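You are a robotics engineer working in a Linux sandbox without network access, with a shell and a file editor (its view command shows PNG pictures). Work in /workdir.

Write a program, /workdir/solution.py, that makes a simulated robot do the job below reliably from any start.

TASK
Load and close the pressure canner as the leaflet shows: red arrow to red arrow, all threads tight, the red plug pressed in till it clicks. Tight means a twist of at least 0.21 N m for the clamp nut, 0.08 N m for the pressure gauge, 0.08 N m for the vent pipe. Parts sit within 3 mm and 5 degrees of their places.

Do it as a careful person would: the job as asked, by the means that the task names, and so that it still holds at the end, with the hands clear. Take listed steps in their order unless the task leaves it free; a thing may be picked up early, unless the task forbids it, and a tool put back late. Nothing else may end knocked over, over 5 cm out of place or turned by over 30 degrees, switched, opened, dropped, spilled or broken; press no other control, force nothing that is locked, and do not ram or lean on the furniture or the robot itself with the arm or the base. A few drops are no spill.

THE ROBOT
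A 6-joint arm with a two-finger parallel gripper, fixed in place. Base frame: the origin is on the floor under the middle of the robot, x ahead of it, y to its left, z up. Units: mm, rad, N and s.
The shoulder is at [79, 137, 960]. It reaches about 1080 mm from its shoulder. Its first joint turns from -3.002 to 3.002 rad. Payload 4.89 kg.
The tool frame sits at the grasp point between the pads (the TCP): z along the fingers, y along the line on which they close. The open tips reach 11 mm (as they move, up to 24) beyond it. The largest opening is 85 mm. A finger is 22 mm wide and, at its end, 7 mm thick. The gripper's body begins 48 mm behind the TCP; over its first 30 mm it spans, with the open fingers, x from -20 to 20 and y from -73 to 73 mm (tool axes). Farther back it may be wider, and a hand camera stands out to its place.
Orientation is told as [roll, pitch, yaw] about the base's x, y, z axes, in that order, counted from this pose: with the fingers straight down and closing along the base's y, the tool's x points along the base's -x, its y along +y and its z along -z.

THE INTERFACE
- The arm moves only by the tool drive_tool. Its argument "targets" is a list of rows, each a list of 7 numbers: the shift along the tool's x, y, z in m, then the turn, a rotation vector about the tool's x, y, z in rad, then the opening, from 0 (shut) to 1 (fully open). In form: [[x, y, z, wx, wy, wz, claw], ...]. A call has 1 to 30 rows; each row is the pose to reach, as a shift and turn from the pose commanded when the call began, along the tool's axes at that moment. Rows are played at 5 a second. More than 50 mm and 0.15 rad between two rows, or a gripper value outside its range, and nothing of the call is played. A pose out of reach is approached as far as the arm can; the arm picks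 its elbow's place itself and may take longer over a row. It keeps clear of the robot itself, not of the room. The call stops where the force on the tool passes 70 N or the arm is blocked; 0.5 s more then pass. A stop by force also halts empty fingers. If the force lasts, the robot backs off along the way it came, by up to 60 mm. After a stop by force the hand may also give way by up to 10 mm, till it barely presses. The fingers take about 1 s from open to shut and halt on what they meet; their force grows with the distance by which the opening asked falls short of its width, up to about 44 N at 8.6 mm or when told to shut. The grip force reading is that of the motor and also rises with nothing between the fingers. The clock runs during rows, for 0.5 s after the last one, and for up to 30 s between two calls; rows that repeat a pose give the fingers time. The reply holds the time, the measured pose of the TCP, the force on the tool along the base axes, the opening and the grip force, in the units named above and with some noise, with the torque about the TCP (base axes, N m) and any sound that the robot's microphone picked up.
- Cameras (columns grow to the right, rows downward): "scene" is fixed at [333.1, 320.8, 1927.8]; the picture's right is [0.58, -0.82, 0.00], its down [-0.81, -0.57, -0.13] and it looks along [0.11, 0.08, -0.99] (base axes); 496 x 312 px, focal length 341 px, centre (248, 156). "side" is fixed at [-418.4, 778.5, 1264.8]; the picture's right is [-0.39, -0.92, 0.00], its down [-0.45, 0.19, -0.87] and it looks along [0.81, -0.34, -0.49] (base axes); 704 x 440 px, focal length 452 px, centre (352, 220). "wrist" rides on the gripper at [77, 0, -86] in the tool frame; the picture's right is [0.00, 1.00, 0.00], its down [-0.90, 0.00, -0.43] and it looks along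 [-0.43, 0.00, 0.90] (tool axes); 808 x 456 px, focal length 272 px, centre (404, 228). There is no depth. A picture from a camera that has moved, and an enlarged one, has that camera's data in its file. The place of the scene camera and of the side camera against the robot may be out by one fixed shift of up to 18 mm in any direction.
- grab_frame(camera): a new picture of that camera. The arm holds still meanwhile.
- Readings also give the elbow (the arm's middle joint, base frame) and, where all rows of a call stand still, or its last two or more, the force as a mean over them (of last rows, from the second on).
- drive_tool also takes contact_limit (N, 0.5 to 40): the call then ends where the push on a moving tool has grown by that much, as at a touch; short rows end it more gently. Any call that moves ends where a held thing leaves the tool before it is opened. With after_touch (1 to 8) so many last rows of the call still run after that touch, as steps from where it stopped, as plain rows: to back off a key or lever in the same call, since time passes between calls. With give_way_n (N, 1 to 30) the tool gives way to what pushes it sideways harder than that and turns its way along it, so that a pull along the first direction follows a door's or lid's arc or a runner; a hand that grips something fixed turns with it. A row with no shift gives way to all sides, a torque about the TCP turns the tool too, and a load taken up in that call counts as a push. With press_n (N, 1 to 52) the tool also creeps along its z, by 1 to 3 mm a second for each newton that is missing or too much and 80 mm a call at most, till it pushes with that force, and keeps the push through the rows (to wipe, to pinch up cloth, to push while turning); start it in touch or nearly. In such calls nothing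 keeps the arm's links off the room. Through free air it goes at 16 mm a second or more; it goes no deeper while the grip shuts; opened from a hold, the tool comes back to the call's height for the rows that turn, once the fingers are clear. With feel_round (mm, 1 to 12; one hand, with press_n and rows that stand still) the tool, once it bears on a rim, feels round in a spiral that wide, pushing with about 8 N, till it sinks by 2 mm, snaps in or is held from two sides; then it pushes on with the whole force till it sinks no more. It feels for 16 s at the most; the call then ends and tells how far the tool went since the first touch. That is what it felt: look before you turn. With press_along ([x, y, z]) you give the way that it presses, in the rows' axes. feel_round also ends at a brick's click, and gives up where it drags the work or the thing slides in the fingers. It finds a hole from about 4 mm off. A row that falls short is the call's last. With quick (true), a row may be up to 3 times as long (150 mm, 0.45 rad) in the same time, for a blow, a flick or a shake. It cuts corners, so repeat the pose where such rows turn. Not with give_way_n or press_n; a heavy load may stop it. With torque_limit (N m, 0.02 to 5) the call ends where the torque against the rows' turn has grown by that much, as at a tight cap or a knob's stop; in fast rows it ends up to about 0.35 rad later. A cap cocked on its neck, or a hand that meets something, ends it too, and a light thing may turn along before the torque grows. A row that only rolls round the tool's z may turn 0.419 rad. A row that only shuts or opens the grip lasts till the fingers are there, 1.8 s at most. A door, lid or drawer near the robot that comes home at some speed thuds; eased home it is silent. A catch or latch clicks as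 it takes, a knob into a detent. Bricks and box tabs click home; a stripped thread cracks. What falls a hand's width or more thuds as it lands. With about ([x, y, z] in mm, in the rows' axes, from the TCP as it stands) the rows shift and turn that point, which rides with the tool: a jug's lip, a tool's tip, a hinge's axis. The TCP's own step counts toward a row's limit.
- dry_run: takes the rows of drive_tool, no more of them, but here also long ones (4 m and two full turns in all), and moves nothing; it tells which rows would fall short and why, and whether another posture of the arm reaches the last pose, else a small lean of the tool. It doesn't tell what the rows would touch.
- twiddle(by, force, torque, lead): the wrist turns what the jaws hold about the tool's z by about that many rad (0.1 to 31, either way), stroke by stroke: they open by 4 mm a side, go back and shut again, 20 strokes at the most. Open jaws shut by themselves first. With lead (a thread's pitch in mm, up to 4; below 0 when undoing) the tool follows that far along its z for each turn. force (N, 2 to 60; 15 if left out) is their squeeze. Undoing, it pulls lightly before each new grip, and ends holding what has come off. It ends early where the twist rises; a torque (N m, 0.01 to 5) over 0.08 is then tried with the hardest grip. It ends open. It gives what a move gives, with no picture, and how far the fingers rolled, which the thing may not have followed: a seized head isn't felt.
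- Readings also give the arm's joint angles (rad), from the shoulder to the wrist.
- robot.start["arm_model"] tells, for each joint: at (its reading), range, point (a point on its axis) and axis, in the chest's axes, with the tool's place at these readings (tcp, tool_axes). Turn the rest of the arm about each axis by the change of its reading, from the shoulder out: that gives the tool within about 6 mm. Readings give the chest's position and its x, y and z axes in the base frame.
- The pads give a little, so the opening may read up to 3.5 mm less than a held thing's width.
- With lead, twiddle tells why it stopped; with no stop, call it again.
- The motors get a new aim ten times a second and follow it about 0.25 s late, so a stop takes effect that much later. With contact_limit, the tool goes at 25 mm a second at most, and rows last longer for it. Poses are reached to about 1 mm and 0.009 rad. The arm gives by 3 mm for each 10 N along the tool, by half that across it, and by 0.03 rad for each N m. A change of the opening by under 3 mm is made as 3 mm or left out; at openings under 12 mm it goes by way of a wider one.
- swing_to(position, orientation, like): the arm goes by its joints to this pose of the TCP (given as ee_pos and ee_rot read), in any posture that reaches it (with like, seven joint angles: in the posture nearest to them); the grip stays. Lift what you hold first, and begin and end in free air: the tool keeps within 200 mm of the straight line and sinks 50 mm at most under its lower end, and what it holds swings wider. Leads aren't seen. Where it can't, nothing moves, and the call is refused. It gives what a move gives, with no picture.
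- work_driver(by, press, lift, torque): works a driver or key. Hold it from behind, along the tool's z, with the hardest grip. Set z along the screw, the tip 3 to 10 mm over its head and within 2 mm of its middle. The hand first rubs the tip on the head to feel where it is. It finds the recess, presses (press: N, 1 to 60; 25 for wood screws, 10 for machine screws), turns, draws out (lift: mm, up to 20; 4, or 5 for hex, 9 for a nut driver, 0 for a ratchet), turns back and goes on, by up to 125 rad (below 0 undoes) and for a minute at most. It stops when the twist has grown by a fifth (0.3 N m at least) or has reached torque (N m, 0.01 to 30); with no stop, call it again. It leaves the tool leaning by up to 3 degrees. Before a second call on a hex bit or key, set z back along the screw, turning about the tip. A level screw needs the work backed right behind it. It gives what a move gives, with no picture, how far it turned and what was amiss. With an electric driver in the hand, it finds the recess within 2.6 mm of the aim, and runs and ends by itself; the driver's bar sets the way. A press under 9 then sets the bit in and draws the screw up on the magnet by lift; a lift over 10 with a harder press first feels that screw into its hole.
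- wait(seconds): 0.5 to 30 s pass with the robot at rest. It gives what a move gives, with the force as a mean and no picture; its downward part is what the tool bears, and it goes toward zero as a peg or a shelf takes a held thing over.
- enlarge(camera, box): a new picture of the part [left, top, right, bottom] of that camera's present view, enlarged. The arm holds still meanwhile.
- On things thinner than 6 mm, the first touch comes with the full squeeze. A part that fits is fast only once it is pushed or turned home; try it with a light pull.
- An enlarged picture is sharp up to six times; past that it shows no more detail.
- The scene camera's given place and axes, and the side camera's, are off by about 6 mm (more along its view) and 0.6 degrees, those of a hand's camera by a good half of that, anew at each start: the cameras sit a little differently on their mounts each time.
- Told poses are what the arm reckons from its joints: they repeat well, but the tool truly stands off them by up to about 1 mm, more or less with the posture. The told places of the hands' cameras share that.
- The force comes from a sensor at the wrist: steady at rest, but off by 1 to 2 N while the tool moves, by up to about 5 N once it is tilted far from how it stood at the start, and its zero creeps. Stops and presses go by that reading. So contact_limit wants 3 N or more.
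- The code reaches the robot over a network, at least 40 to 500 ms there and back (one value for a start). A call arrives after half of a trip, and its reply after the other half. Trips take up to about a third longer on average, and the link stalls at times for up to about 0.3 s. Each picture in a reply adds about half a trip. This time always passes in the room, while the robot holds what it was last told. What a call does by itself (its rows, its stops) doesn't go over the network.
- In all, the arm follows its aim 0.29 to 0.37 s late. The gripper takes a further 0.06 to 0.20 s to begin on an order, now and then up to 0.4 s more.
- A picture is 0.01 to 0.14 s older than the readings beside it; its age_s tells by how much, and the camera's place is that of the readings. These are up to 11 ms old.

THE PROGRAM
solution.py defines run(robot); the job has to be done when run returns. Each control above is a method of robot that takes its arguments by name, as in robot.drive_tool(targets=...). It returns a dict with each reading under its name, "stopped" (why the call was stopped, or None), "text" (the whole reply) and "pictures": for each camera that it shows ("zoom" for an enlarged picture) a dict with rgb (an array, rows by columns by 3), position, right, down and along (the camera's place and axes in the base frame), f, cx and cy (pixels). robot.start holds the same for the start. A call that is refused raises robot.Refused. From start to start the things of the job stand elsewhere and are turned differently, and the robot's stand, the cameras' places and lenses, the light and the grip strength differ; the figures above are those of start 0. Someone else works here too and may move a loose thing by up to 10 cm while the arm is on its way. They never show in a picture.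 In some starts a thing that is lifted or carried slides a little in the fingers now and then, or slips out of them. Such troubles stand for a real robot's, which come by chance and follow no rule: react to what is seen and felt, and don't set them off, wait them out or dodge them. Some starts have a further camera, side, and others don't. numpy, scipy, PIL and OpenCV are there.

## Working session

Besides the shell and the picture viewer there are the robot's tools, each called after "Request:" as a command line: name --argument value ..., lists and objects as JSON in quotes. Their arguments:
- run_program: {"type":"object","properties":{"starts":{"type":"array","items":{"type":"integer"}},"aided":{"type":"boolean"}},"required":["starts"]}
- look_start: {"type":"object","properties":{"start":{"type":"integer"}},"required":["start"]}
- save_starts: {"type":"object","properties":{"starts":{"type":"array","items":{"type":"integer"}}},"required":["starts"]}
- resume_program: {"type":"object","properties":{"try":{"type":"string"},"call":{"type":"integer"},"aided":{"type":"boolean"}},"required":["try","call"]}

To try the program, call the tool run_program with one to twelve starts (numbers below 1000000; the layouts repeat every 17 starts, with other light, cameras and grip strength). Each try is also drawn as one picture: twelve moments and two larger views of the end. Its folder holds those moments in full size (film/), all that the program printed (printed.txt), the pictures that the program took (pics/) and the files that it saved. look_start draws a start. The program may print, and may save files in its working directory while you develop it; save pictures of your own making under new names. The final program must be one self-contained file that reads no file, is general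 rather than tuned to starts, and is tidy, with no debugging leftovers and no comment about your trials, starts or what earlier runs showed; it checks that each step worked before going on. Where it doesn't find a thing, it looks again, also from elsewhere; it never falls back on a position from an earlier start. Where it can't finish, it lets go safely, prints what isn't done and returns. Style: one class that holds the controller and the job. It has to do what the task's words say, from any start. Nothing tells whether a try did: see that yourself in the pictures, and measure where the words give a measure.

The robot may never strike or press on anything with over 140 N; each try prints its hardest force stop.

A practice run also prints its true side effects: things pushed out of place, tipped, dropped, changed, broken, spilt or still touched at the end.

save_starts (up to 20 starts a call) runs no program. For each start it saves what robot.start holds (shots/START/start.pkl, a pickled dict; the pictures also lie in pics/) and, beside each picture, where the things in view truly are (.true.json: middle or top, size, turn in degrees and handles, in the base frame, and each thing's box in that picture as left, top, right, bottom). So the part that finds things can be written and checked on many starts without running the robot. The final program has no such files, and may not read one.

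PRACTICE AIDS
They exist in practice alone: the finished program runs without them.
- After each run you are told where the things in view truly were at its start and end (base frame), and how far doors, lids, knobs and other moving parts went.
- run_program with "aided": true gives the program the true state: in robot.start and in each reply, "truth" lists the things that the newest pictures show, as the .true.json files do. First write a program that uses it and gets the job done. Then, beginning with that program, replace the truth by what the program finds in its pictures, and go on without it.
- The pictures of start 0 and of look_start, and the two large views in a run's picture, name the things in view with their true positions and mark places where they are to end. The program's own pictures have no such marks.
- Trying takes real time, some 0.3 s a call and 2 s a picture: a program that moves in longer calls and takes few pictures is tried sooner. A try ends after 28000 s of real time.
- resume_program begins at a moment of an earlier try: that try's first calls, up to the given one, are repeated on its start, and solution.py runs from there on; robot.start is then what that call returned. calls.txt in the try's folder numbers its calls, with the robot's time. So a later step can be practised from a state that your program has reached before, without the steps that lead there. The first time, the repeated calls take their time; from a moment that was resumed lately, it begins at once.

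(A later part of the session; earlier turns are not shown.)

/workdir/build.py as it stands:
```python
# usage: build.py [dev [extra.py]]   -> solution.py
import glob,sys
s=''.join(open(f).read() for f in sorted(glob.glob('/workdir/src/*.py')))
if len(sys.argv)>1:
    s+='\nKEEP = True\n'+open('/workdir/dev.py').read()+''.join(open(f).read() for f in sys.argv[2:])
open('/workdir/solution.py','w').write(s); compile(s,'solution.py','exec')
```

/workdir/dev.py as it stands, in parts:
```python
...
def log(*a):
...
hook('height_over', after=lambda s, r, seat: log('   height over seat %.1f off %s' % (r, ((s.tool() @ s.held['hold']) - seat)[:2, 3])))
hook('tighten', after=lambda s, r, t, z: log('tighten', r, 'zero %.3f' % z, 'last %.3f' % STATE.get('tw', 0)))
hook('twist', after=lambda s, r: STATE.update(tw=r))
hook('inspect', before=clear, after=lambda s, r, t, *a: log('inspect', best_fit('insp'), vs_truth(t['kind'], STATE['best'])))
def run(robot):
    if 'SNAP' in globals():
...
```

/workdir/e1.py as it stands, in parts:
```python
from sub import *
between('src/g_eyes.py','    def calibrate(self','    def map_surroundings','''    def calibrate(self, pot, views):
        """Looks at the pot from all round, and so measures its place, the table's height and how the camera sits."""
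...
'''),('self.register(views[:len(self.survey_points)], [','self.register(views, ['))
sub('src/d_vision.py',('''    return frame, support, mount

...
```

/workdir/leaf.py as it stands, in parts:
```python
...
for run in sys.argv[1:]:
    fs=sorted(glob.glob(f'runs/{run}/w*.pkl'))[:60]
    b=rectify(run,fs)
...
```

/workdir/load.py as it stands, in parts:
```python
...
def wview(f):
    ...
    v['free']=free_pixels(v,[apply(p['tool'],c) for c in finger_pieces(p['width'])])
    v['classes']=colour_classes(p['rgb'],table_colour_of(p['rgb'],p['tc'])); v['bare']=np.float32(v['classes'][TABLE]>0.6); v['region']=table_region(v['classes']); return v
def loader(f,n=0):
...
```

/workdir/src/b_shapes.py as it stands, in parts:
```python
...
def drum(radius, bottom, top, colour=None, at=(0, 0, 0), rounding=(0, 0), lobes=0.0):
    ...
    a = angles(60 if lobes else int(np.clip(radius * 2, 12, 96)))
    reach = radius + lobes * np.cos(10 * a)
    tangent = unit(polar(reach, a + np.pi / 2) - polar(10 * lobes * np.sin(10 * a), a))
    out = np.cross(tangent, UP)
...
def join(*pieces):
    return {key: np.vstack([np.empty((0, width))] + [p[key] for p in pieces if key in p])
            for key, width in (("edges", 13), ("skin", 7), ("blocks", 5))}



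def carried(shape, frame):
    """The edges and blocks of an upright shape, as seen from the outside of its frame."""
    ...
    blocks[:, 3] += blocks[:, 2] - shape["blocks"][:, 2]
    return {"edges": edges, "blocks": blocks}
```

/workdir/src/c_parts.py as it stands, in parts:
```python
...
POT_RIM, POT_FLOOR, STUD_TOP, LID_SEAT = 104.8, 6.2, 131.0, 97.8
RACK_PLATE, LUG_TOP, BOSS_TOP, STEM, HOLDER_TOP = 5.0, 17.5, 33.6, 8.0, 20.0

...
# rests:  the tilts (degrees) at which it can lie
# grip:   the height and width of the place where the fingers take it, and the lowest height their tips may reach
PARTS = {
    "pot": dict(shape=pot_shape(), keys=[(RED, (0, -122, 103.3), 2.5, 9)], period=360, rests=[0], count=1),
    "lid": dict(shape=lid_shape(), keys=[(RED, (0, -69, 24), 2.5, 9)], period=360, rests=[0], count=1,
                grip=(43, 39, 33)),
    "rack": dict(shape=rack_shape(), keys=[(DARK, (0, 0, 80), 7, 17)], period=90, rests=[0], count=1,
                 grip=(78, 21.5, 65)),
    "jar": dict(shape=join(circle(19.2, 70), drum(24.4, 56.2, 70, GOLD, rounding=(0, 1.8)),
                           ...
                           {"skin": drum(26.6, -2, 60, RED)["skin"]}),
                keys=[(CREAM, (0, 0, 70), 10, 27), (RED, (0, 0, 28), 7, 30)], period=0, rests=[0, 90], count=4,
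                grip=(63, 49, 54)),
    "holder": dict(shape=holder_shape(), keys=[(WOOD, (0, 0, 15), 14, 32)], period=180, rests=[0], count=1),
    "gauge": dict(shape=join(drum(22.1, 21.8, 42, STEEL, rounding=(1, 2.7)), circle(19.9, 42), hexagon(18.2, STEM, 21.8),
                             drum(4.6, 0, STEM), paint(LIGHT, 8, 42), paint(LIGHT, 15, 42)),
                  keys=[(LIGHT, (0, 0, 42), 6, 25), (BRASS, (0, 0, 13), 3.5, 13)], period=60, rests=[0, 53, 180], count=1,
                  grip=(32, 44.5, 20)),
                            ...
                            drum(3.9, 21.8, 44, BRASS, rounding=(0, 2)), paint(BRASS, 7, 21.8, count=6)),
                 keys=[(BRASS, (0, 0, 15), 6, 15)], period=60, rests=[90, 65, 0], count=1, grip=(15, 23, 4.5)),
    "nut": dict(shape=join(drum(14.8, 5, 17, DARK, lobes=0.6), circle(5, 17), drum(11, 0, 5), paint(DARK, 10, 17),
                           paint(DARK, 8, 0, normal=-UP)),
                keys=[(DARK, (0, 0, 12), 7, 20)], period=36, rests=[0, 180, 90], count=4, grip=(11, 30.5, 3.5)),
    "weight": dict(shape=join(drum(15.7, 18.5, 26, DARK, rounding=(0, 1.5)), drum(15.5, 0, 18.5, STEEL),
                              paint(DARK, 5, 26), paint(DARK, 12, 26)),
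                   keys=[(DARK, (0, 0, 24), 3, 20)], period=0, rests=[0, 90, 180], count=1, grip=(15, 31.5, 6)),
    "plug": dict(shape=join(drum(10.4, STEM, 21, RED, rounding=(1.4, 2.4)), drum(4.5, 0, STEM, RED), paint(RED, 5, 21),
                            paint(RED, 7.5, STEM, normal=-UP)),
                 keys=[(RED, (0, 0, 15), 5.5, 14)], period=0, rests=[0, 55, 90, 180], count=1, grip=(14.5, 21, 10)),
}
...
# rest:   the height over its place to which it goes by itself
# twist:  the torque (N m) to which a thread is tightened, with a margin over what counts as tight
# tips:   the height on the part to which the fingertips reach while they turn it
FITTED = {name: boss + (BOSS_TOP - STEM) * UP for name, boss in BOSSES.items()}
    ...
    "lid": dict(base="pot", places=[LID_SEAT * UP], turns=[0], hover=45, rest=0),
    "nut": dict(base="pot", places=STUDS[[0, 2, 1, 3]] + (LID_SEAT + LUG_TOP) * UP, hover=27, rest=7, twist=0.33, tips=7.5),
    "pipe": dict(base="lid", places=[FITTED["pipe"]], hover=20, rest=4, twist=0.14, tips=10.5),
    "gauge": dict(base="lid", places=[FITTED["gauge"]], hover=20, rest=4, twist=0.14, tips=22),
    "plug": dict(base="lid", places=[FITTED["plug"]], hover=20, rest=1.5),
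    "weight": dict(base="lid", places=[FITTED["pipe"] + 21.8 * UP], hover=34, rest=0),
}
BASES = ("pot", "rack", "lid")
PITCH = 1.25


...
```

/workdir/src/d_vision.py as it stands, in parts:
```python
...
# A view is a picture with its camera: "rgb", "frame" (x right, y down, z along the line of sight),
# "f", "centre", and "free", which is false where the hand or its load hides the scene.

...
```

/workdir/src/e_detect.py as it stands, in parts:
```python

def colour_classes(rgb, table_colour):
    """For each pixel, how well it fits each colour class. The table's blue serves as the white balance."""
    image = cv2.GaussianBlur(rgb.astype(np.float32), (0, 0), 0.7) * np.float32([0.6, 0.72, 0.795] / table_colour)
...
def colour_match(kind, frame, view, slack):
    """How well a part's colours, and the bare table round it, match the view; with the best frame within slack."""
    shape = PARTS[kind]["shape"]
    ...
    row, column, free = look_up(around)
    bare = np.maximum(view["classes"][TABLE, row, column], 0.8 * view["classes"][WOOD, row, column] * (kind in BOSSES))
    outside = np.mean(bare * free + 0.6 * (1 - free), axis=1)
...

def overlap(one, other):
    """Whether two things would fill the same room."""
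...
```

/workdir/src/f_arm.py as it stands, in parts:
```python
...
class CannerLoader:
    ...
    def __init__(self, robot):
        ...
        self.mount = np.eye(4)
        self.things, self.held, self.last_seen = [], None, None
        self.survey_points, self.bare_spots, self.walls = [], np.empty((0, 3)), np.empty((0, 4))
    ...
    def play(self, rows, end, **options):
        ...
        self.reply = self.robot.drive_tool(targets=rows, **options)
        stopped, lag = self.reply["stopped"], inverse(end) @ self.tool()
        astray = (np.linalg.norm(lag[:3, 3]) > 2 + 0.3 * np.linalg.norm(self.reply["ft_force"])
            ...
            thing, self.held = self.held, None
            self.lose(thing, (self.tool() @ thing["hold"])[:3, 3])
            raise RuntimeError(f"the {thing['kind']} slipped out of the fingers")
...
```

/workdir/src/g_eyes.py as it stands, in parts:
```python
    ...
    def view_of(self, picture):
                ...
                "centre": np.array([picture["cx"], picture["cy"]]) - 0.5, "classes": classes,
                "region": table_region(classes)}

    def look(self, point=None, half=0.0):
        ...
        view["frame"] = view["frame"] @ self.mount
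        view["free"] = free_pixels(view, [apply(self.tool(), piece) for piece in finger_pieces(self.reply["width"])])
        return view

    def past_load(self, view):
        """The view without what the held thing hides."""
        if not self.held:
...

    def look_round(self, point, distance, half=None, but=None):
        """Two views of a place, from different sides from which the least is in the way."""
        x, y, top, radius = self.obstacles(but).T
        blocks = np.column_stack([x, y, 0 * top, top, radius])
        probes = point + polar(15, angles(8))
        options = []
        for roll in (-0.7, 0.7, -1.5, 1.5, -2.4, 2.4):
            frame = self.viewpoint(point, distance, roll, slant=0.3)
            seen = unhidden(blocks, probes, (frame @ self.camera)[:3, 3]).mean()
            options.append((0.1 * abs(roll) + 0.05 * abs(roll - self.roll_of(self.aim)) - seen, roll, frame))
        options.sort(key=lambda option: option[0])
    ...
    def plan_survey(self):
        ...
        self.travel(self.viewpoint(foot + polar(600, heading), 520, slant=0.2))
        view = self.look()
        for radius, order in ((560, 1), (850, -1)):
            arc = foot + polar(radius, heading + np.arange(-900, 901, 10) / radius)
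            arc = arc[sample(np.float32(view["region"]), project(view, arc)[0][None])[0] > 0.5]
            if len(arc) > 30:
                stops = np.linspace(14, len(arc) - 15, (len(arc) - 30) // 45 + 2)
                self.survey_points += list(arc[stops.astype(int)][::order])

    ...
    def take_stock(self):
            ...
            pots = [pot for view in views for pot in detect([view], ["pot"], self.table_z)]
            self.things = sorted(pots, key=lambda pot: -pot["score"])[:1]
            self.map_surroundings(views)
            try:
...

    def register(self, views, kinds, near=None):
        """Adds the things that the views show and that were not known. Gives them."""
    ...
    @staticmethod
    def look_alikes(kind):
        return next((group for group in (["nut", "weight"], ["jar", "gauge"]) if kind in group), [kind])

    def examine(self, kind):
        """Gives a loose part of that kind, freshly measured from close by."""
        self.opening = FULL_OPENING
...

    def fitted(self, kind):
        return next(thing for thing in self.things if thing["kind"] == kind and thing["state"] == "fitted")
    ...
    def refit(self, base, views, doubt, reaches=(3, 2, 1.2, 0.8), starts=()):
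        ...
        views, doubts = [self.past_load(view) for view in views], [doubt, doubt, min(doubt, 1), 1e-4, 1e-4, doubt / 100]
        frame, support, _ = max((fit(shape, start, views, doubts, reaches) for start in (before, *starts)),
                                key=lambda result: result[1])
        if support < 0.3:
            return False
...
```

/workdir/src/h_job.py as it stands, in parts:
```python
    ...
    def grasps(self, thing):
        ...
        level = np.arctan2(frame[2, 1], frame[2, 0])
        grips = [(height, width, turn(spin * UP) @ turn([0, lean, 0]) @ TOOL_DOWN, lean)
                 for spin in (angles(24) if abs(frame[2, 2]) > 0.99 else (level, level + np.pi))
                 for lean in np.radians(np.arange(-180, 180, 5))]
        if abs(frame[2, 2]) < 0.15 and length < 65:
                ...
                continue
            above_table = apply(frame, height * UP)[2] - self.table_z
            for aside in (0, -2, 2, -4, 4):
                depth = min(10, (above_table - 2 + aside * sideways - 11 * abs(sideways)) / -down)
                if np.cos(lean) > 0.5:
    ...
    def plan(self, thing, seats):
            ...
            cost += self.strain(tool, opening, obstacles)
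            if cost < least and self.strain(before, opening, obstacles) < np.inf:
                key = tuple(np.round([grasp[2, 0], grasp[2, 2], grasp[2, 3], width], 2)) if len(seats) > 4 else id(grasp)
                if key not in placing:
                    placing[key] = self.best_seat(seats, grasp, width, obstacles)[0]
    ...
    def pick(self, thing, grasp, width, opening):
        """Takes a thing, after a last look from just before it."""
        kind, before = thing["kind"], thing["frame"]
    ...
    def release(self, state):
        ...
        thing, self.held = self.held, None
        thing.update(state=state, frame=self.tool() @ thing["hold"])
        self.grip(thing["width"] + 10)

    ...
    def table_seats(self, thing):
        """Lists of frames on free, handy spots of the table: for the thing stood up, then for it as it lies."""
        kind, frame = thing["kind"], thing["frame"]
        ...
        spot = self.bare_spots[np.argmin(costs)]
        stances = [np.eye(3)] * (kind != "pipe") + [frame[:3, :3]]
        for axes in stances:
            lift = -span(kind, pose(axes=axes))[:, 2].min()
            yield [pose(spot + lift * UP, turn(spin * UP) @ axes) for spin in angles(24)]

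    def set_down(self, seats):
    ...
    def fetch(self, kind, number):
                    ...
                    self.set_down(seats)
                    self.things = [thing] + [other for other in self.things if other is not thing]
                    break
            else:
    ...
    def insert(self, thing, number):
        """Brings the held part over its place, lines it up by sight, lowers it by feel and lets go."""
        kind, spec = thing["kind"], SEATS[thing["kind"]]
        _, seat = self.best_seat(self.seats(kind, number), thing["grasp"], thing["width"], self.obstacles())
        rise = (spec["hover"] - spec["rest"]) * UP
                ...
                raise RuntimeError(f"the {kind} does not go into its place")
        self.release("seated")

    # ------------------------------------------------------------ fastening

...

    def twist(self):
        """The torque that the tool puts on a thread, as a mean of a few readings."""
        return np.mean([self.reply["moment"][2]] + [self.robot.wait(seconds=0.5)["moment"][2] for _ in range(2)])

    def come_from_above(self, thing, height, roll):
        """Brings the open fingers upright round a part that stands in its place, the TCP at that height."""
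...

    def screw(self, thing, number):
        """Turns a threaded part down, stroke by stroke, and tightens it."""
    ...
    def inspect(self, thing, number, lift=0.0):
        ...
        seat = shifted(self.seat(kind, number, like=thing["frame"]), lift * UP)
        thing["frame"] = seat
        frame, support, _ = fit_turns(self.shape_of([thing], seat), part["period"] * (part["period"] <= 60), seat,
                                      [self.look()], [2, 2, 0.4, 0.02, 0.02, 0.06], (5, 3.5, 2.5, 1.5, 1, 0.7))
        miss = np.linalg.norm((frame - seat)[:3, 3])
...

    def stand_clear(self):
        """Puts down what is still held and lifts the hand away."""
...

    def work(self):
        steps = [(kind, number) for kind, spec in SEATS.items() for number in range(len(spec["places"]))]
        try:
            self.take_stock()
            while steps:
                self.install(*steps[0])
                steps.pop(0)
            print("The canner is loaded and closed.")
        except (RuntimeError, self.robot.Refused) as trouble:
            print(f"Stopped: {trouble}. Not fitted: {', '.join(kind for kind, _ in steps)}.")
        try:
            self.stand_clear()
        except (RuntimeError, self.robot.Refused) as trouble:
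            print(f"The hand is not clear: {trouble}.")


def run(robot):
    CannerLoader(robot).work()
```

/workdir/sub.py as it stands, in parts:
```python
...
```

Request:
resume_program --try "010_start0" --call 177 --aided true

```text
start 0: the program ran to its end; ended at 1511 s after 703 calls; force stops 0; side effects: none; picture: runs/011_start0/film.png
truly, at the start (base frame, mm): canner pot middle [514.0, 494.0, 800.0], turned -44.0 degrees; jar rack middle [725.0, 346.0, 779.0], turned -51.0 degrees; small relish jar middle [464.0, 281.0, 770.0], turned -38.0 degrees; small relish jar middle [606.0, 156.0, 770.0], turned 6.0 degrees; small relish jar middle [668.0, 89.0, 770.0], turned -95.0 degrees; small relish jar middle [796.0, 49.0, 770.0], turned -3.0 degrees; canner lid middle [291.0, 680.0, 761.0], turned -49.0 degrees; regulator weight middle [574.0, 697.0, 748.0], turned -154.0 degrees; clamp nut middle [48.0, 745.0, 743.0], turned 107.0 degrees; clamp nut middle [223.0, 535.0, 743.0], turned 115.0 degrees; clamp nut middle [286.0, 451.0, 743.0], turned -170.0 degrees; clamp nut middle [420.0, 366.0, 743.0], turned 88.0 degrees; pressure gauge middle [926.0, 250.0, 756.0], turned 148.0 degrees; vent pipe middle [732.0, 152.0, 745.0], turned -130.0 degrees; safety plug middle [638.0, 246.0, 746.0], turned 5.0 degrees
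truly, at the end (base frame, mm): canner pot middle [513.0, 495.0, 800.0], turned -45.0 degrees; jar rack middle [523.0, 503.0, 785.0], turned -45.0 degrees; small relish jar middle [523.0, 556.0, 781.0], turned 29.0 degrees; small relish jar middle [471.0, 503.0, 781.0], turned -17.0 degrees; small relish jar middle [575.0, 504.0, 781.0], turned -83.0 degrees; small relish jar middle [524.0, 451.0, 781.0], turned 109.0 degrees; canner lid middle [522.0, 503.0, 859.0], turned -44.0 degrees; regulator weight middle [574.0, 697.0, 748.0], turned -154.0 degrees; clamp nut middle [522.0, 384.0, 858.0], turned 17.0 degrees; clamp nut middle [520.0, 622.0, 858.0], turned 66.0 degrees; clamp nut middle [402.0, 502.0, 858.0], turned 156.0 degrees; clamp nut middle [640.0, 504.0, 858.0], turned 39.0 degrees; pressure gauge middle [926.0, 250.0, 756.0], turned 148.0 degrees; vent pipe middle [732.0, 152.0, 745.0], turned -130.0 degrees; safety plug middle [638.0, 246.0, 746.0], turned 5.0 degrees
```

```bash
cd /workdir; grep "PROBE\|RUN DOWN\|PRINT\|STOP\|torque_limit.*stopped" runs/011_start0/log.txt | sed 's/drive.*Mz/Mz/; s/stopped in.*//' | cut -c1-300
```

```text
 503.2 #54    Mz -0.09 w 31.6 q6 1.7 
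 507.7 #58 RUN DOWN 0 q6 1.649
 641.8 #113    Mz 0.04 w 30.8 q6 1.009 
 646.3 #117 RUN DOWN 1 q6 0.881
 775.5 #171    Mz -0.04 w 31.6 q6 1.293 
 780.0 #175 RUN DOWN 2 q6 1.248
 913.6 #230    Mz -0.02 w 31.6 q6 1.216 
 918.0 #234 RUN DOWN 3 q6 1.18
 934.5 #244 PROBE 0 w30.4 m-2 | | 22(30.0) net 0.05 rest 0.13
 965.0 #268 PROBE 1 w30.4 m-1 | | 5(30.4) 4 8 11 12 15 16 12 16 32 net 0.50 rest 0.23
 988.3 #286 PROBE 2 w30.4 m0 | | 5(30.4) 7 11 6 8 21 net 0.30 rest 0.15
1016.0 #307 PROBE 3 w30.0 m-1 | | 7(30.0) 7 13 15 14 16 26 net 0.35 rest 0.18
1040.2 #326 PROBE 0 w30.4 m-2 | -18(30.4) -17 -11 | 19(30.4) 21 26 35 net 0.05 rest 0.22
1069.6 #348 PROBE 1 w30.0 m-10 | -16(30.0) -12 -14 | 13(30.0) 17 30 28 42 net 0.10 rest 0.23
1095.9 #369 PROBE 2 w30.4 m-12 | -17(30.4) -14 -12 | 10(30.4) 15 17 22 29 34 net 0.15 rest 0.15
1125.5 #392 PROBE 3 w30.4 m-9 | -17(30.4) -18 -10 | 16(30.4) 11 32 32 33 41 net 0.15 rest 0.22
1153.8 #415 PROBE 0 w30.4 m-5 | -21(30.0) -17 -16 -10 | 14(30.0) 21 24 33 36 39 49 net 0.15 rest 0.29
1184.8 #439 PROBE 1 w30.4 m9 | -31(30.4) -24 -16 -20 | 26(30.4) 26 32 42 34 49 net 0.10 rest 0.36
1214.7 #464 PROBE 2 w30.4 m-2 | -28(30.4) -24 -18 -13 | 15(30.4) 22 29 34 37 34 41 40 60 net 0.25 rest 0.39
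1244.6 #487 PROBE 3 w30.4 m15 | -38(30.4) -30 -27 -9 | 22(30.4) 26 31 39 46 net 0.05 rest 0.29
1276.7 #514 PROBE 0 w30.4 m3 | -32(30.4) -30 -30 -20 -21 | 15(30.0) 30 33 19 44 36 40 38 57 69 net 0.25 rest 0.51
1311.1 #542 PROBE 1 w30.4 m-12 | -26(30.4) -38 -35 -28 -22 | 31(30.4) 26 39 36 49 50 52 60 69 net 0.20 rest 0.46
1341.1 #566 PROBE 2 w30.4 m-6 | -41(30.4) -43 -40 -31 -20 | 34(30.4) 35 39 49 51 60 67 net 0.10 rest 0.39
1376.4 #595 PROBE 3 w30.4 m16 | -37(30.4) -27 -29 -21 -19 | 21(30.0) 21 27 34 41 41 60 62 56 73 net 0.25 rest 0.40
1405.9 #619 PROBE 0 w30.4 m-14 | -49(30.4) -46 -48 -43 -34 -31 | 37(30.4) 44 46 54 48 67 net -0.00 rest 0.40
1439.5 #646 PROBE 1 w30.4 m-18 | -36(30.4) -33 -33 -38 -34 -31 | 33(30.4) 45 48 41 40 59 67 net 0.05 rest 0.41
1471.2 #672 PROBE 2 w30.4 m-14 | -51(30.4) -51 -30 -39 -38 -28 | 31(30.4) 34 38 49 55 55 62 67 net 0.10 rest 0.43
1504.0 #697 PROBE 3 w30.4 m9 | -46(30.0) -59 -38 -45 -46 -36 | 40(30.4) 46 49 59 68 net -0.05 rest 0.34
```

```bash
cd /workdir
cat > e2.py <<'E'
from sub import *
# ---- shapes
sub('src/b_shapes.py',
 ("reach = radius + lobes * np.cos(10 * a)","reach = radius - lobes * np.cos(10 * a)"),
 ("polar(reach, a + np.pi / 2) - polar(10","polar(reach, a + np.pi / 2) + polar(10"),
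 ("13), (\"skin\", 7), (\"blocks\", 5))}\n\n\n\n","13), (\"skin\", 7), (\"blocks\", 5))}\n\n\n"),
 ('''    return {"edges": edges, "blocks": blocks}
''','''    return {"edges": edges, "blocks": blocks}

'''))
sub('src/c_parts.py',
 ("period=360, rests=[0], count=1),\n    \"lid\"","period=360, rests=[0]),\n    \"lid\""),
 ("period=360, rests=[0], count=1,\n                grip=(43, 39, 33)),","period=360, rests=[0], grip=(43, 39, 33)),"),
 ("period=90, rests=[0], count=1,\n                 grip=(78, 21.5, 65)),","period=90, rests=[0], grip=(78, 21.5, 65)),"),
 ("rests=[0, 90], count=4,","rests=[0, 90],"),
 ("period=180, rests=[0], count=1),","period=180, rests=[0]),"),
 ("rests=[0, 53, 180], count=1,","rests=[0, 53, 180],"),
 ("rests=[90, 65, 0], count=1, grip=(15, 23, 4.5)),","rests=[90, 65, 0], grip=(15, 23, 4.5), flats=6),"),
 ("rests=[0, 180, 90], count=4, grip=(11, 30.5, 3.5)),","rests=[0, 180, 90], grip=(11, 30.5, 3.5), flats=10),"),
 ("rests=[0, 90, 180], count=1,","rests=[0, 90, 180],"),
 ("rests=[0, 55, 90, 180], count=1,","rests=[0, 55, 90, 180],"),
 ("may reach\nPARTS","may reach\n# flats:  how many sides it has there on which the pads lie flat, if it is not round\nPARTS"),
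 ("# twist:  the torque (N m) to which a thread is tightened, with a margin over what counts as tight\n",
  "# twist:  the torque (N m) to which its thread is turned down; the nuts are only snugged at first\n"),
 ("rest=7, twist=0.33","rest=7, twist=0.13"),
 ("rest=4, twist=0.14, tips=10.5","rest=4, twist=0.25, tips=10.5"),
 ("rest=4, twist=0.14, tips=22","rest=4, twist=0.25, tips=22"),
 ('FITTED["pipe"] + 21.8 * UP], hover=34','FITTED["pipe"] + 26 * UP], hover=30'),
 ('PITCH = 1.25\n','''LOOK_ALIKES = (["nut", "weight"], ["jar", "gauge"])
PITCH = 1.25
NUT_TWIST = 0.55   # while turning; about two thirds of it stay, well over the 0.21 N m that count as tight
'''))
# ---- colour match with a general backdrop
sub('src/e_detect.py',
 ('bare = np.maximum(view["classes"][TABLE, row, column], 0.8','bare = np.maximum(view["ground"][row, column], 0.8'),
 ("and the bare table round it","and the bare ground round it"),
 ("def colour_classes","\ndef colour_classes"))
sub('src/d_vision.py',('''# "f", "centre", and "free", which is false where the hand or its load hides the scene.''',
 '''# "f", "centre", and masks: "free" (not hidden by the hand or its load), "ground" (what parts may lie on),
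# "region" (within the table's outline) and "classes" (colours).'''))
sub('src/g_eyes.py',
 ('''"region": table_region(classes)}''','''"ground": classes[TABLE], "region": table_region(classes)}'''),
 ('''finger_pieces(self.reply["width"])])
        return view
''','''finger_pieces(self.reply["width"])])
        canner = free_pixels(view, [span(thing["kind"], thing["frame"]) for thing in self.borne("pot")[:1]])
        view["ground"] = np.maximum(view["ground"], 0.7 * (1 - canner), dtype=np.float16)
        return view
'''),
 ('''    def look_round(self, point, distance, half=None, but=None):
        """Two views of a place, from different sides from which the least is in the way."""
        x, y, top, radius = self.obstacles(but).T
        blocks = np.column_stack([x, y, 0 * top, top, radius])
        probes = point + polar(15, angles(8))
        options = []
''','''    def share_seen(self, point, frame, obstacles):
        """How much of the place round a point the camera sees past the obstacles, with the tool in that pose."""
        blocks = np.insert(obstacles[obstacles[:, 2] > point[2] + 10], 2, 0, axis=1)
        return unhidden(blocks, point + polar(12, angles(8)), (frame @ self.camera)[:3, 3]).mean()

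    def look_round(self, point, distance, half=None, but=None):
        """Two views of a place, from different sides from which the least is in the way."""
        obstacles, options = self.obstacles(but), []
'''),
 ('''            seen = unhidden(blocks, probes, (frame @ self.camera)[:3, 3]).mean()
''','''            seen = self.share_seen(point, frame, obstacles)
'''),
 ('''            self.things = sorted(pots, key=lambda pot: -pot["score"])[:1]
''','''            self.things = [dict(pot, state="loose") for pot in sorted(pots, key=lambda pot: -pot["score"])[:1]]
'''),
 ('''        frame, support, _ = max((fit(shape, start, views, doubts, reaches) for start in (before, *starts)),
                                key=lambda result: result[1])
''','''        frame, support, _ = best_fit_of(fit(shape, start, views, doubts, reaches) for start in (before, *starts))
'''))
between('src/g_eyes.py','    def register(self','    def fitted(self','''    def register(self, views, kinds, near=None, level=None):
        """Adds the things that the views show, on the table or on a level of the canner, and that were not known."""
        known = [thing for thing in self.things if thing is not self.held
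                 and (level is None or thing["kind"] not in BASES and span(thing["kind"], thing["frame"])[:, 2].max() > level + 5)]
        new = [dict(thing, state="loose", level=level) for thing in detect(views, kinds, level or self.table_z, near)
               if not any(overlap(thing, other) for other in known)
               and (level is None or thing["score"] > 0.35 and gap(thing["frame"], self.fitted("pot")["frame"]) < 125)]
        self.things += new
        return new

    def forget(self, thing):
        self.things = [other for other in self.things if other is not thing]

    def lose(self, thing, frame):
        self.forget(thing)
        self.lost_at = np.array([*frame[:2, 3], self.table_z])

    def levels(self):
        """The heights in and on the canner on which a fallen part may lie."""
        kinds = {thing["kind"] for thing in self.borne()}
        if "lid" in kinds:
            return [self.table_z + LID_SEAT + LID_TOP]
        return [self.table_z + POT_FLOOR + RACK_PLATE * ("rack" in kinds) + 70 * k for k in range(1 + ("jar" in kinds))]

    def search(self, kind):
        """Looks for a part that is not known: first round where one was lost, then in the canner and all over the table."""
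        rim, kinds = apply(self.fitted("pot")["frame"], POT_RIM * UP), look_alikes(kind)
        spot, self.lost_at = self.lost_at, None
        if spot is not None and self.register(self.look_round(spot, 340), kinds):
            return
        for roll in (0.0, 1.2, -1.2):
            if self.register(self.survey(roll), kinds):
                return
            views = self.look_round(rim, 260, 140)
            if any(self.register(views, [kind], level=level) for level in self.levels()):
                return

    def candidates(self, kind):
        """The loose things that may be of that kind; a look-alike counts till it has been seen from close by."""
        things = [thing for thing in self.things if thing["state"] == "loose" and
                  (thing["kind"] == kind or thing["kind"] in look_alikes(kind) and not thing.get("examined"))]
        return sorted(things, key=lambda thing: (thing["kind"] != kind, not thing["level"], self.distance_of(thing)))

    def distance_of(self, thing):
        return gap(thing["frame"], pose(self.hub))

    def examine(self, kind):
        """Gives a loose part of that kind, freshly measured from close by."""
        self.opening = FULL_OPENING
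        for _ in range(4):
            if self.lost_at is not None or not self.candidates(kind):
                self.search(kind)
            if not self.candidates(kind):
                break
            thing = self.candidates(kind)[0]
            middle = middle_of(thing["kind"], thing["frame"])
            size = np.linalg.norm(span(thing["kind"], thing["frame"]) - middle, axis=1).max()
            views = self.look_round(middle, 230 + size / 2, size + 30, but=thing)
            self.lose(thing, thing["frame"])
            for found in self.register(views, look_alikes(kind), middle, thing["level"]):
                if np.linalg.norm(middle_of(found["kind"], found["frame"]) - middle) < 30:
                    found["examined"], self.lost_at = True, None
                    if found["kind"] == kind:
                        return found
        raise RuntimeError(f"the {kind} is not to be found")

''')
sub('src/e_detect.py',('def overlap(one','''def look_alikes(kind):
    return next((group for group in LOOK_ALIKES if kind in group), [kind])


def overlap(one'''))
sub('src/c_parts.py',("RACK_PLATE, LUG_TOP, BOSS_TOP, STEM, HOLDER_TOP = 5.0, 17.5, 33.6","RACK_PLATE, LUG_TOP, LID_TOP, BOSS_TOP, STEM, HOLDER_TOP = 5.0, 17.5, 23.5, 33.6"))
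sub('src/f_arm.py',("self.held, self.last_seen = ","self.held, self.lost_at = "),
 ('self.lose(thing, (self.tool() @ thing["hold"])[:3, 3])','self.lose(thing, self.tool() @ thing["hold"])'))
# ---- job
sub('src/h_job.py',
 ('''        grips = [(height, width, turn(spin * UP) @ turn([0, lean, 0]) @ TOOL_DOWN, lean)
                 for spin in (angles(24) if abs(frame[2, 2]) > 0.99 else (level, level + np.pi))
''','''        flats = PARTS[kind].get("flats", 24)
        spins = np.pi / 2 + np.arange(flats) * 2 * np.pi / flats if abs(frame[2, 2]) > 0.99 else (level, level + np.pi)
        grips = [(height, width, turn(spin * UP) @ turn([0, lean, 0]) @ TOOL_DOWN, lean) for spin in spins
'''),
 ('''            above_table = apply(frame, height * UP)[2] - self.table_z
''','''            above_ground = apply(frame, height * UP)[2] - (thing["level"] or self.table_z)
'''),("(above_table - 2","(above_ground - 2"),
 ('''            if cost < least and self.strain(before, opening, obstacles) < np.inf:
''','''            if cost < least and self.strain(before, opening, obstacles) < np.inf:
                cost += 1 - self.share_seen(middle_of(thing["kind"], thing["frame"]), before, obstacles)
'''),
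 ('''        view = self.look()
        frame, support = fit_part(kind, before, [view], level=2, height=0.5, reaches=(4, 2.5, 1.5, 1))
        if support < 0.35 or gap(frame, before) > 5 or colour_match(kind, frame, view, 0)[0] < 0.15:
            self.lose(thing, before[:3, 3])
            raise RuntimeError(f"the {kind} has been moved")
        thing["frame"] = frame
''','''        if self.share_seen(middle_of(kind, before), self.aim, self.obstacles(but=thing)) > 0.7:
            view = self.look()
            thing["frame"], support = fit_part(kind, before, [view], level=2, height=0.5, reaches=(4, 2.5, 1.5, 1))
            if support < 0.35 or gap(thing["frame"], before) > 5 or colour_match(kind, thing["frame"], view, 0)[0] < 0.15:
                self.lose(thing, before)
                raise RuntimeError(f"the {kind} has been moved")
        frame = thing["frame"]
'''),
 ('''"""Takes a thing, after a last look from just before it."""''','''"""Takes a thing, after a last look from just before it unless something hides it from there."""'''),
 ('''        thing.update(state=state, frame=self.tool() @ thing["hold"])
''','''        thing.update(state=state, frame=self.tool() @ thing["hold"], level=None)
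'''),
 ('''for the thing stood up, then for it as it lies."""''','''for the thing stood up, on its side if it lies on its head, or as it lies."""'''),
 ('''        stances = [np.eye(3)] * (kind != "pipe") + [frame[:3, :3]]
''','''        stances = [np.eye(3)] * (kind != "pipe") + [turn([0, np.pi / 2, 0])] * int(frame[2, 2] < -0.5) + [frame[:3, :3]]
'''),
 ('''            yield [pose(spot + lift * UP, turn(spin * UP) @ axes) for spin in angles(24)]
''','''            rolls = angles(24) if 0 == round(axes[2, 2], 6) else [0]
            yield [pose(spot + lift * UP, turn(spin * UP) @ axes @ turn(roll * UP)) for spin in angles(24) for roll in rolls]
''') if 0 else ('''                    self.things = [thing] + [other for other in self.things if other is not thing]
''',''),
 ('''        self.release("seated")
''','''        self.release("seated")
        thing.update(number=number, lift=spec["rest"], snug=False)
'''))
between('src/h_job.py','    def twist(self)','    def come_from_above','''    def twist(self):
        """The torque that the tool bears at rest, as a mean of a few readings."""
        return np.mean([self.reply["moment"][2]] + [self.robot.wait(seconds=0.5)["moment"][2] for _ in range(2)])

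''')
between('src/h_job.py','    def screw(self','    def stand_clear','''    def screw(self, thing, target):
        """Turns a threaded part down, stroke by stroke, till it takes the target twist. Gives how far it turned."""
        kind, spec, frame = thing["kind"], SEATS[thing["kind"]], thing["frame"]
        width, period = PARTS[kind]["grip"][1], np.radians(PARTS[kind]["period"])
        bottom = self.seat(kind, thing["number"])[2, 3] + spec["tips"] + tip_reach(width)
        square = yaw_of(self.rolled(frame[:3, 3], -UP, 0)) - yaw_of(frame) - np.pi / 2
        first = -1.0 if thing["snug"] else -ROLL_LIMIT
        roll, turned = first + (square - first) % period, 0.0
        self.opening = width + 14
        while turned < 2 * np.pi * (spec["rest"] / PITCH + 2):
            self.come_from_above(thing, bottom + thing["lift"], roll)
            idle = self.reply["moment"][2]
            if not width - 3.5 < self.grip(width - 5) < width + 4:
                raise RuntimeError(f"the fingers find no {kind} to turn")
            stroke = ROLL_LIMIT - roll
            sink = min(thing["lift"], stroke * PITCH / (2 * np.pi))
            thing["snug"] = (thing["snug"] or self.roll_by(stroke, sink, torque_limit=0.08)) and self.tighten(target, idle)
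            stroke = self.roll_of(self.aim) - roll
            turned += stroke
            thing["lift"] = max(0, thing["lift"] - stroke * PITCH / (2 * np.pi))
            self.grip(width + 10)
            if thing["snug"]:
                if thing["lift"] > 3:
                    raise RuntimeError(f"the {kind} jams on its thread")
                thing["lift"] = 0
                return turned
            roll = -ROLL_LIMIT + (roll + stroke + ROLL_LIMIT) % period
        raise RuntimeError(f"the {kind} does not get tight")

    def tighten(self, target, idle):
        """Turns on in small steps with the full grip. Gives whether the twist reached the target and most of it stays."""
        self.grip(0)
        for step in range(40):
            twist = self.reply["moment"][2] - idle
            if twist > target and self.twist() - idle > 0.6 * target:
                return True
            if self.roll_of(self.aim) > ROLL_LIMIT or (step > 12 and twist < 0.04):
                return False
            self.roll_by(np.clip(0.25 * (target - twist), 0.035, 0.08))
        return False

    def press_home(self, thing):
        """Presses the plug with the shut fingertips till it clicks."""
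        top = span(thing["kind"], self.seat(thing["kind"], thing["number"]))[:, 2].max() + tip_reach(0)
        self.grip(0)
        goal = self.rolled(np.array([*thing["frame"][:2, 3], top]), -UP, self.roll_of(self.aim))
        self.travel(shifted(goal, 15 * UP))
        self.feel_to(goal, 4, slow=15)
        for force in (20, 35, 50):
            self.play([self.row()] * 12, self.aim, press_n=force)
            if self.clicked:
                thing["lift"] = 0
                return
        raise RuntimeError("the plug does not click")

    # ------------------------------------------------------------ the job

    def inspect(self, thing):
        """Draws the hand back and looks whether a part sits in its place. One that does not counts as loose again."""
        kind, period = thing["kind"], PARTS[thing["kind"]]["period"]
        self.withdraw()
        self.grip(max(self.opening, 60))
        seat = shifted(self.seat(kind, thing["number"], like=thing["frame"]), thing["lift"] * UP)
        thing["frame"], views = seat, [self.look()]
        for doubtful in (False, True):
            frame, support, _ = fit_turns(self.shape_of([thing], seat), period * (period <= 60), seat, views,
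                                          [2, 2, 0.4, 0.02, 0.02, 0.06], (5, 3.5, 2.5, 1.5, 1, 0.7))
            twisted = abs(wrap(yaw_of(frame) - yaw_of(seat))) if kind in BASES else 0
            if support > 0.45 and np.linalg.norm((frame - seat)[:3, 3]) < 2.6 and max(twisted, tilt_of(frame)) < 0.07:
                place = frame[:2, 3] if kind in (*BASES, "jar") else (frame + seat)[:2, 3] / 2
                thing["frame"] = pose((*place, seat[2, 3]), turn(yaw_of(frame) * UP))
                return
            if not doubtful:
                views = self.look_round(middle_of(kind, seat), 230, 135, but=thing)
                self.check_canner(views, 1.5)
                seat = thing["frame"]
        if support > 0.45:
            thing.update(state="loose", frame=frame, level=frame[2, 3])
        elif not thing["snug"]:
            thing["state"] = "loose"
            self.lose(thing, seat)
        raise RuntimeError(f"the {kind} does not sit in its place")

    def back_off(self):
        """Gets the hand clear after a step went wrong."""
        self.aim = self.tool()
        if not self.held:
            self.grip(min(self.reply["width"] + 10, FULL_OPENING))
        self.move(self.lifted(self.aim, self.aim[2, 3] + 30) if self.held else self.aim @ pose(-30 * UP))

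    def persist(self, step, *details):
        """Carries out a step, and takes it up again as often as it goes wrong, up to ten times."""
        for attempt in range(10):
            try:
                if attempt:
                    self.back_off()
                return step(*details)
            except (RuntimeError, self.robot.Refused) as trouble:
                print(f"Trying again: {trouble}.")
        raise RuntimeError("a step went wrong ten times")

    def install(self, kind, number):
        """Fetches, seats, fastens and checks one part, from whatever state an earlier attempt left it in."""
        thing = self.held or next((thing for thing in self.things if thing["state"] == "seated"), None) or self.fetch(kind, number)
        if self.held:
            self.insert(thing, number)
        self.inspect(thing)
        if kind == "plug":
            self.press_home(thing)
        elif SEATS[kind]["rest"]:
            self.screw(thing, SEATS[kind]["twist"])
        if SEATS[kind]["rest"]:
            self.inspect(thing)
        thing["state"] = "fitted"

    def draw_up(self, nut, target):
        turned = self.screw(nut, target)
        self.inspect(nut)
        return turned

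    def clamp(self):
        """Tightens the nuts crosswise and by stages, so that the lid comes down evenly, till none yields any more."""
        nuts = sorted((thing for thing in self.borne() if thing["kind"] == "nut"), key=lambda nut: nut["number"])
        for share in (0.55, 1, 1, 1, 1, 1):
            if max([self.persist(self.draw_up, nut, share * NUT_TWIST) for nut in nuts]) < 0.25 and share == 1:
                return
        raise RuntimeError("the nuts do not stay tight")

    def steps(self):
        """The leaflet's steps. Of the pipe and the gauge, which share a step, the nearer one comes first."""
        kinds = list(SEATS)
        nearest = {kind: min(map(self.distance_of, self.candidates(kind)), default=np.inf) for kind in ("pipe", "gauge")}
        kinds[kinds.index("pipe"):kinds.index("gauge") + 1] = sorted(nearest, key=nearest.get)
        return [(kind, number) for kind in kinds for number in range(len(SEATS[kind]["places"]))]

''')
between('src/h_job.py','    def work(self','def run(robot','''    def work(self):
        done = []
        try:
            self.take_stock()
            for kind, number in self.steps():
                self.persist(self.install, kind, number)
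                if number == len(SEATS[kind]["places"]) - 1:
                    if kind == "nut":
                        self.clamp()
                    done.append(kind)
            print("The canner is loaded and closed.")
        except (RuntimeError, self.robot.Refused) as trouble:
            print(f"Stopped: {trouble}. Not done: {', '.join(kind for kind in SEATS if kind not in done)}.")
        try:
            self.persist(self.stand_clear)
        except RuntimeError:
            print("The hand could not be brought clear.")


''')
sub('src/f_arm.py',('''        stopped, lag = self.reply["stopped"]''','''        self.clicked |= any(sound in self.reply["text"].partition("heard")[2] for sound in ("snap", "click"))
        stopped, lag = self.reply["stopped"]'''),
 ("self.things, self.held, self.lost_at = [], None, None","self.things, self.held, self.lost_at, self.clicked = [], None, None, False"))
sub('src/h_job.py',('''        kind, spec = thing["kind"], SEATS[thing["kind"]]
        _, seat = self.best_seat(self.seats''','''        kind, spec, self.clicked = thing["kind"], SEATS[thing["kind"]], False
        _, seat = self.best_seat(self.seats'''))
sub('load.py',("v['bare']=np.float32(v['classes'][TABLE]>0.6)","v['ground']=v['classes'][TABLE]"))
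sub('dev.py',("after=lambda s, r, t, z: log('tighten', r, 'zero","after=lambda s, r, t, z: log('tighten', r, 'target %.2f' % t, 'zero"),
 ("hook('twist'","hook('screw', after=lambda s, r, t, z: log('screwed', t['kind'], t['number'], 'turned %.2f' % r))\nhook('twist'"))
E
python e2.py && python build.py && python -m pyflakes solution.py; grep -n "heard" runs/010_start0/log.txt | cut -c1-300
```

```text
280:1285.4 #643    drive 12 {'press_n': 35} p [460.6, 518.9, 902.9] F [-5.3, -5.4, 35.9] Mz 0.05 w 0.0 q6 -0.079  ['heard: snap']
python3.13: No module named pyflakes
```

```bash
cd /workdir && cat > e3.py <<'E'
from sub import *
sub('src/g_eyes.py',('''            if self.register(self.survey(roll), kinds):
                return
            views = self.look_round(rim, 260, 140)
            if any(self.register(views, [kind], level=level) for level in self.levels()):
                return
''','''            views = self.look_round(rim, 260, 140)
            if any(self.register(views, [kind], level=level) for level in self.levels()):
                return
            if self.register(self.survey(roll), kinds):
                return
'''))
sub('src/h_job.py',
('''        kind, spec, frame = thing["kind"], SEATS[thing["kind"]], thing["frame"]
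''','''        kind, spec, place = thing["kind"], SEATS[thing["kind"]], thing["frame"][:2, 3]
'''),
('''        bottom = self.seat(kind, thing["number"])[2, 3] + spec["tips"] + tip_reach(width)
        square = yaw_of(self.rolled(frame[:3, 3], -UP, 0)) - yaw_of(frame) - np.pi / 2
''','''        seat = self.seat(kind, thing["number"])
        square = yaw_of(self.rolled(seat[:3, 3], -UP, 0)) - yaw_of(thing["frame"]) - np.pi / 2
'''),
("self.come_from_above(thing, bottom + thing[\"lift\"], roll)","self.come_from_above(thing, seat[2, 3] + thing[\"lift\"] + spec[\"tips\"] + tip_reach(width), roll)"),
('''            self.grip(width + 10)
            if thing["snug"]:
                if thing["lift"] > 3:
                    raise RuntimeError(f"the {kind} jams on its thread")
                thing["lift"] = 0
                return turned
''','''            thing["frame"] = pose((*place, seat[2, 3] + thing["lift"]), turn((yaw_of(self.aim) - np.pi / 2) * UP))
            self.grip(width + 10)
            if thing["snug"]:
                if thing["lift"] > 3:
                    raise RuntimeError(f"the {kind} jams on its thread")
                self.withdraw()
                return turned
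'''),
('''                thing["lift"] = 0
                return
        raise RuntimeError("the plug''','''                thing["frame"] = seat
                return self.withdraw()
        raise RuntimeError("the plug'''),
('''        top = span(thing["kind"], self.seat(thing["kind"], thing["number"]))[:, 2].max() + tip_reach(0)
''','''        seat = self.seat(thing["kind"], thing["number"])
        top = span(thing["kind"], seat)[:, 2].max() + tip_reach(0)
'''),
('''        elif not thing["snug"]:
            thing["state"] = "loose"
            self.lose(thing, seat)''','''        else:
            self.lose(thing, seat)'''),
('''        self.inspect(thing)
        if kind == "plug":''','''        if thing["lift"] == SEATS[kind]["rest"]:
            self.inspect(thing)
        if kind == "plug":'''),
('''        if SEATS[kind]["rest"]:
            self.inspect(thing)
''',''),
('''    def draw_up(self, nut, target):
        turned = self.screw(nut, target)
        self.inspect(nut)
        return turned

''',''),("self.persist(self.draw_up, nut","self.persist(self.screw, nut"),
("self.candidates(kind)), default","self.candidates(kind)[:1]), default"))
sub('dev.py',("after=lambda s, r, t, *a: log('inspect', best_fit('insp'), vs_truth(t['kind'], STATE['best'])))","after=lambda s, r, t, *a: log('inspect', best_fit('insp'), vs_truth(t['kind'], t['frame'])))"))
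E
python e3.py && python build.py && cat > t8.py <<'E'
from load import *
import sys
# false positives on the canner
for run in ['010_start0','010_start13']:
    snaps=sorted(glob.glob(f'runs/{run}/s*.pkl'))
    for s,nxt in zip(snaps,snaps[1:]):
        kind=s.split('_')[-1][:-5]
        if kind not in ('nut','pipe','gauge','plug'): continue
        L=loader(s); a,b=int(s.split('/s')[-1][:3]),int(nxt.split('/s')[-1][:3])
        for t in L.things: t['level']=None
        vs=[wview(f) for f in sorted(glob.glob(f'runs/{run}/w*.pkl')) if a<int(f[-7:-4])<b]
        vs=[v for v in vs if v['hold'] is not None][:2]
        for v in vs:
            can=free_pixels(v,[span('pot',L.fitted('pot')['frame'])]); v['ground']=np.maximum(v['ground'],0.7*(1-can))
            v['free']=v['free']*free_pixels(v,[span(kind,v['tool']@v['hold'])])
        out=[]
        for k in ('nut','pipe','gauge','plug','weight'):
            lev=L.levels()[0]
            out+=['%s %.2f'%(k,t['score'])+str(apply(inverse(L.fitted('pot')['frame']),t['frame'][:3,3]).astype(int)) for t in detect(vs,[k],lev) if gap(t['frame'],L.fitted('pot')['frame'])<125]
        print(s,out)
E
python t8.py
```

```text
runs/010_start0/s177_nut0.pkl ['weight 0.37[ -1   0 120]']
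runs/010_start0/s269_nut1.pkl ['nut 0.76[ 82  79 120]', 'weight 0.38[ -1   0 121]', 'weight 0.31[ 78  72 121]']
runs/010_start0/s343_nut2.pkl ['nut 0.86[-82 -83 118]', 'nut 0.78[ 82  80 119]', 'weight 0.46[-74 -83 121]', 'weight 0.42[ 78  73 121]', 'weight 0.40[ -2   0 121]']
runs/010_start0/s418_nut3.pkl ['nut 0.89[-82 -83 118]', 'nut 0.81[ 83  81 119]', 'nut 0.62[-83  81 120]', 'weight 0.47[-74 -83 121]', 'weight 0.41[-84  87 146]', 'weight 0.39[ -1   0 121]', 'weight 0.35[ 79  73 122]']
runs/010_start0/s491_pipe0.pkl ['nut 0.88[-82 -83 118]', 'nut 0.81[ 83  80 119]', 'nut 0.77[ 80 -83 120]', 'nut 0.64[-83  81 120]', 'weight 0.44[-74 -83 121]', 'weight 0.42[-84  87 146]', 'weight 0.41[ 86 -85 146]', 'weight 0.38[ -2   0 121]', 'weight 0.36[ 78  73 121]']
runs/010_start0/s550_gauge0.pkl ['nut 0.88[-82 -83 118]', 'nut 0.80[ 80 -84 120]', 'nut 0.77[ 83  79 120]', 'nut 0.63[-83  81 120]', 'pipe 0.27[ 56 -32 123]', 'weight 0.41[-84  86 146]', 'weight 0.40[-74 -83 121]', 'weight 0.39[ 87 -86 146]', 'weight 0.37[ -1   0 121]', 'weight 0.32[ 78  71 121]']
runs/010_start0/s612_plug0.pkl ['nut 0.89[-81 -83 119]', 'nut 0.82[ 83  80 120]', 'nut 0.80[ 81 -83 120]', 'nut 0.29[-74  78 137]', 'pipe 0.29[ 56 -31 123]', 'weight 0.41[-84  87 146]', 'weight 0.39[-87 -84 146]', 'weight 0.37[ -1   0 122]', 'weight 0.37[ 78  72 121]', 'weight 0.36[ 87 -85 146]']
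runs/010_start13/s175_nut0.pkl ['weight 0.39[  0  -2 121]', 'weight 0.20[ 86   1 134]']
runs/010_start13/s269_nut1.pkl ['nut 0.77[ 83  81 120]', 'weight 0.39[  0  -2 121]', 'weight 0.34[ 83  85 145]']
runs/010_start13/s354_nut2.pkl ['nut 0.78[ 83  81 120]', 'nut 0.64[-81 -82 120]', 'weight 0.38[  0  -2 121]', 'weight 0.36[ 84  87 145]', 'weight 0.36[-73 -82 121]']
runs/010_start13/s428_nut3.pkl ['nut 0.79[ 83  81 120]', 'nut 0.66[-81 -83 120]', 'nut 0.53[-80  82 121]', 'weight 0.39[-73 -79 121]', 'weight 0.37[  0  -2 121]', 'weight 0.35[ 82  73 121]', 'weight 0.33[-73  78 122]']
runs/010_start13/s501_pipe0.pkl ['nut 0.86[ 83 -81 119]', 'nut 0.79[ 83  81 120]', 'nut 0.65[-80  83 121]', 'nut 0.60[-80 -82 120]', 'weight 0.41[ 84 -87 146]', 'weight 0.37[  0  -2 122]', 'weight 0.37[ 79  75 121]', 'weight 0.36[-73 -78 121]', 'weight 0.27[-72  81 121]']
runs/010_start13/s566_gauge0.pkl ['nut 0.85[ 83 -81 119]', 'nut 0.78[ 83  81 120]', 'nut 0.64[-80 -83 120]', 'nut 0.60[-81  82 121]', 'pipe 0.58[ 54 -32 123]', 'weight 0.41[ 84 -87 146]', 'weight 0.41[-73 -79 121]', 'weight 0.40[ 79  74 121]', 'weight 0.35[  0  -2 121]', 'weight 0.32[-74  78 122]', 'weight 0.21[ 87   0 133]']
runs/010_start13/s628_plug0.pkl ['nut 0.88[ 83 -81 119]', 'nut 0.77[ 83  81 120]', 'nut 0.63[-81 -82 120]', 'nut 0.62[-80  83 120]', 'pipe 0.59[ 54 -32 123]', 'weight 0.42[ 84 -87 146]', 'weight 0.41[-74 -78 121]', 'weight 0.38[  0  -2 121]', 'weight 0.35[ 84  84 146]', 'weight 0.28[-86  85 146]']
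```

```bash
cd /workdir && sed -i 's/thing\["score"\] > 0.35 and gap/thing["score"] > 0.5 and gap/' src/g_eyes.py && python build.py dev && du -sh runs && df -h /workdir | tail -1
```

```text
2.4G	runs
/dev/vda        252G  3.8G   78G   5% /
```

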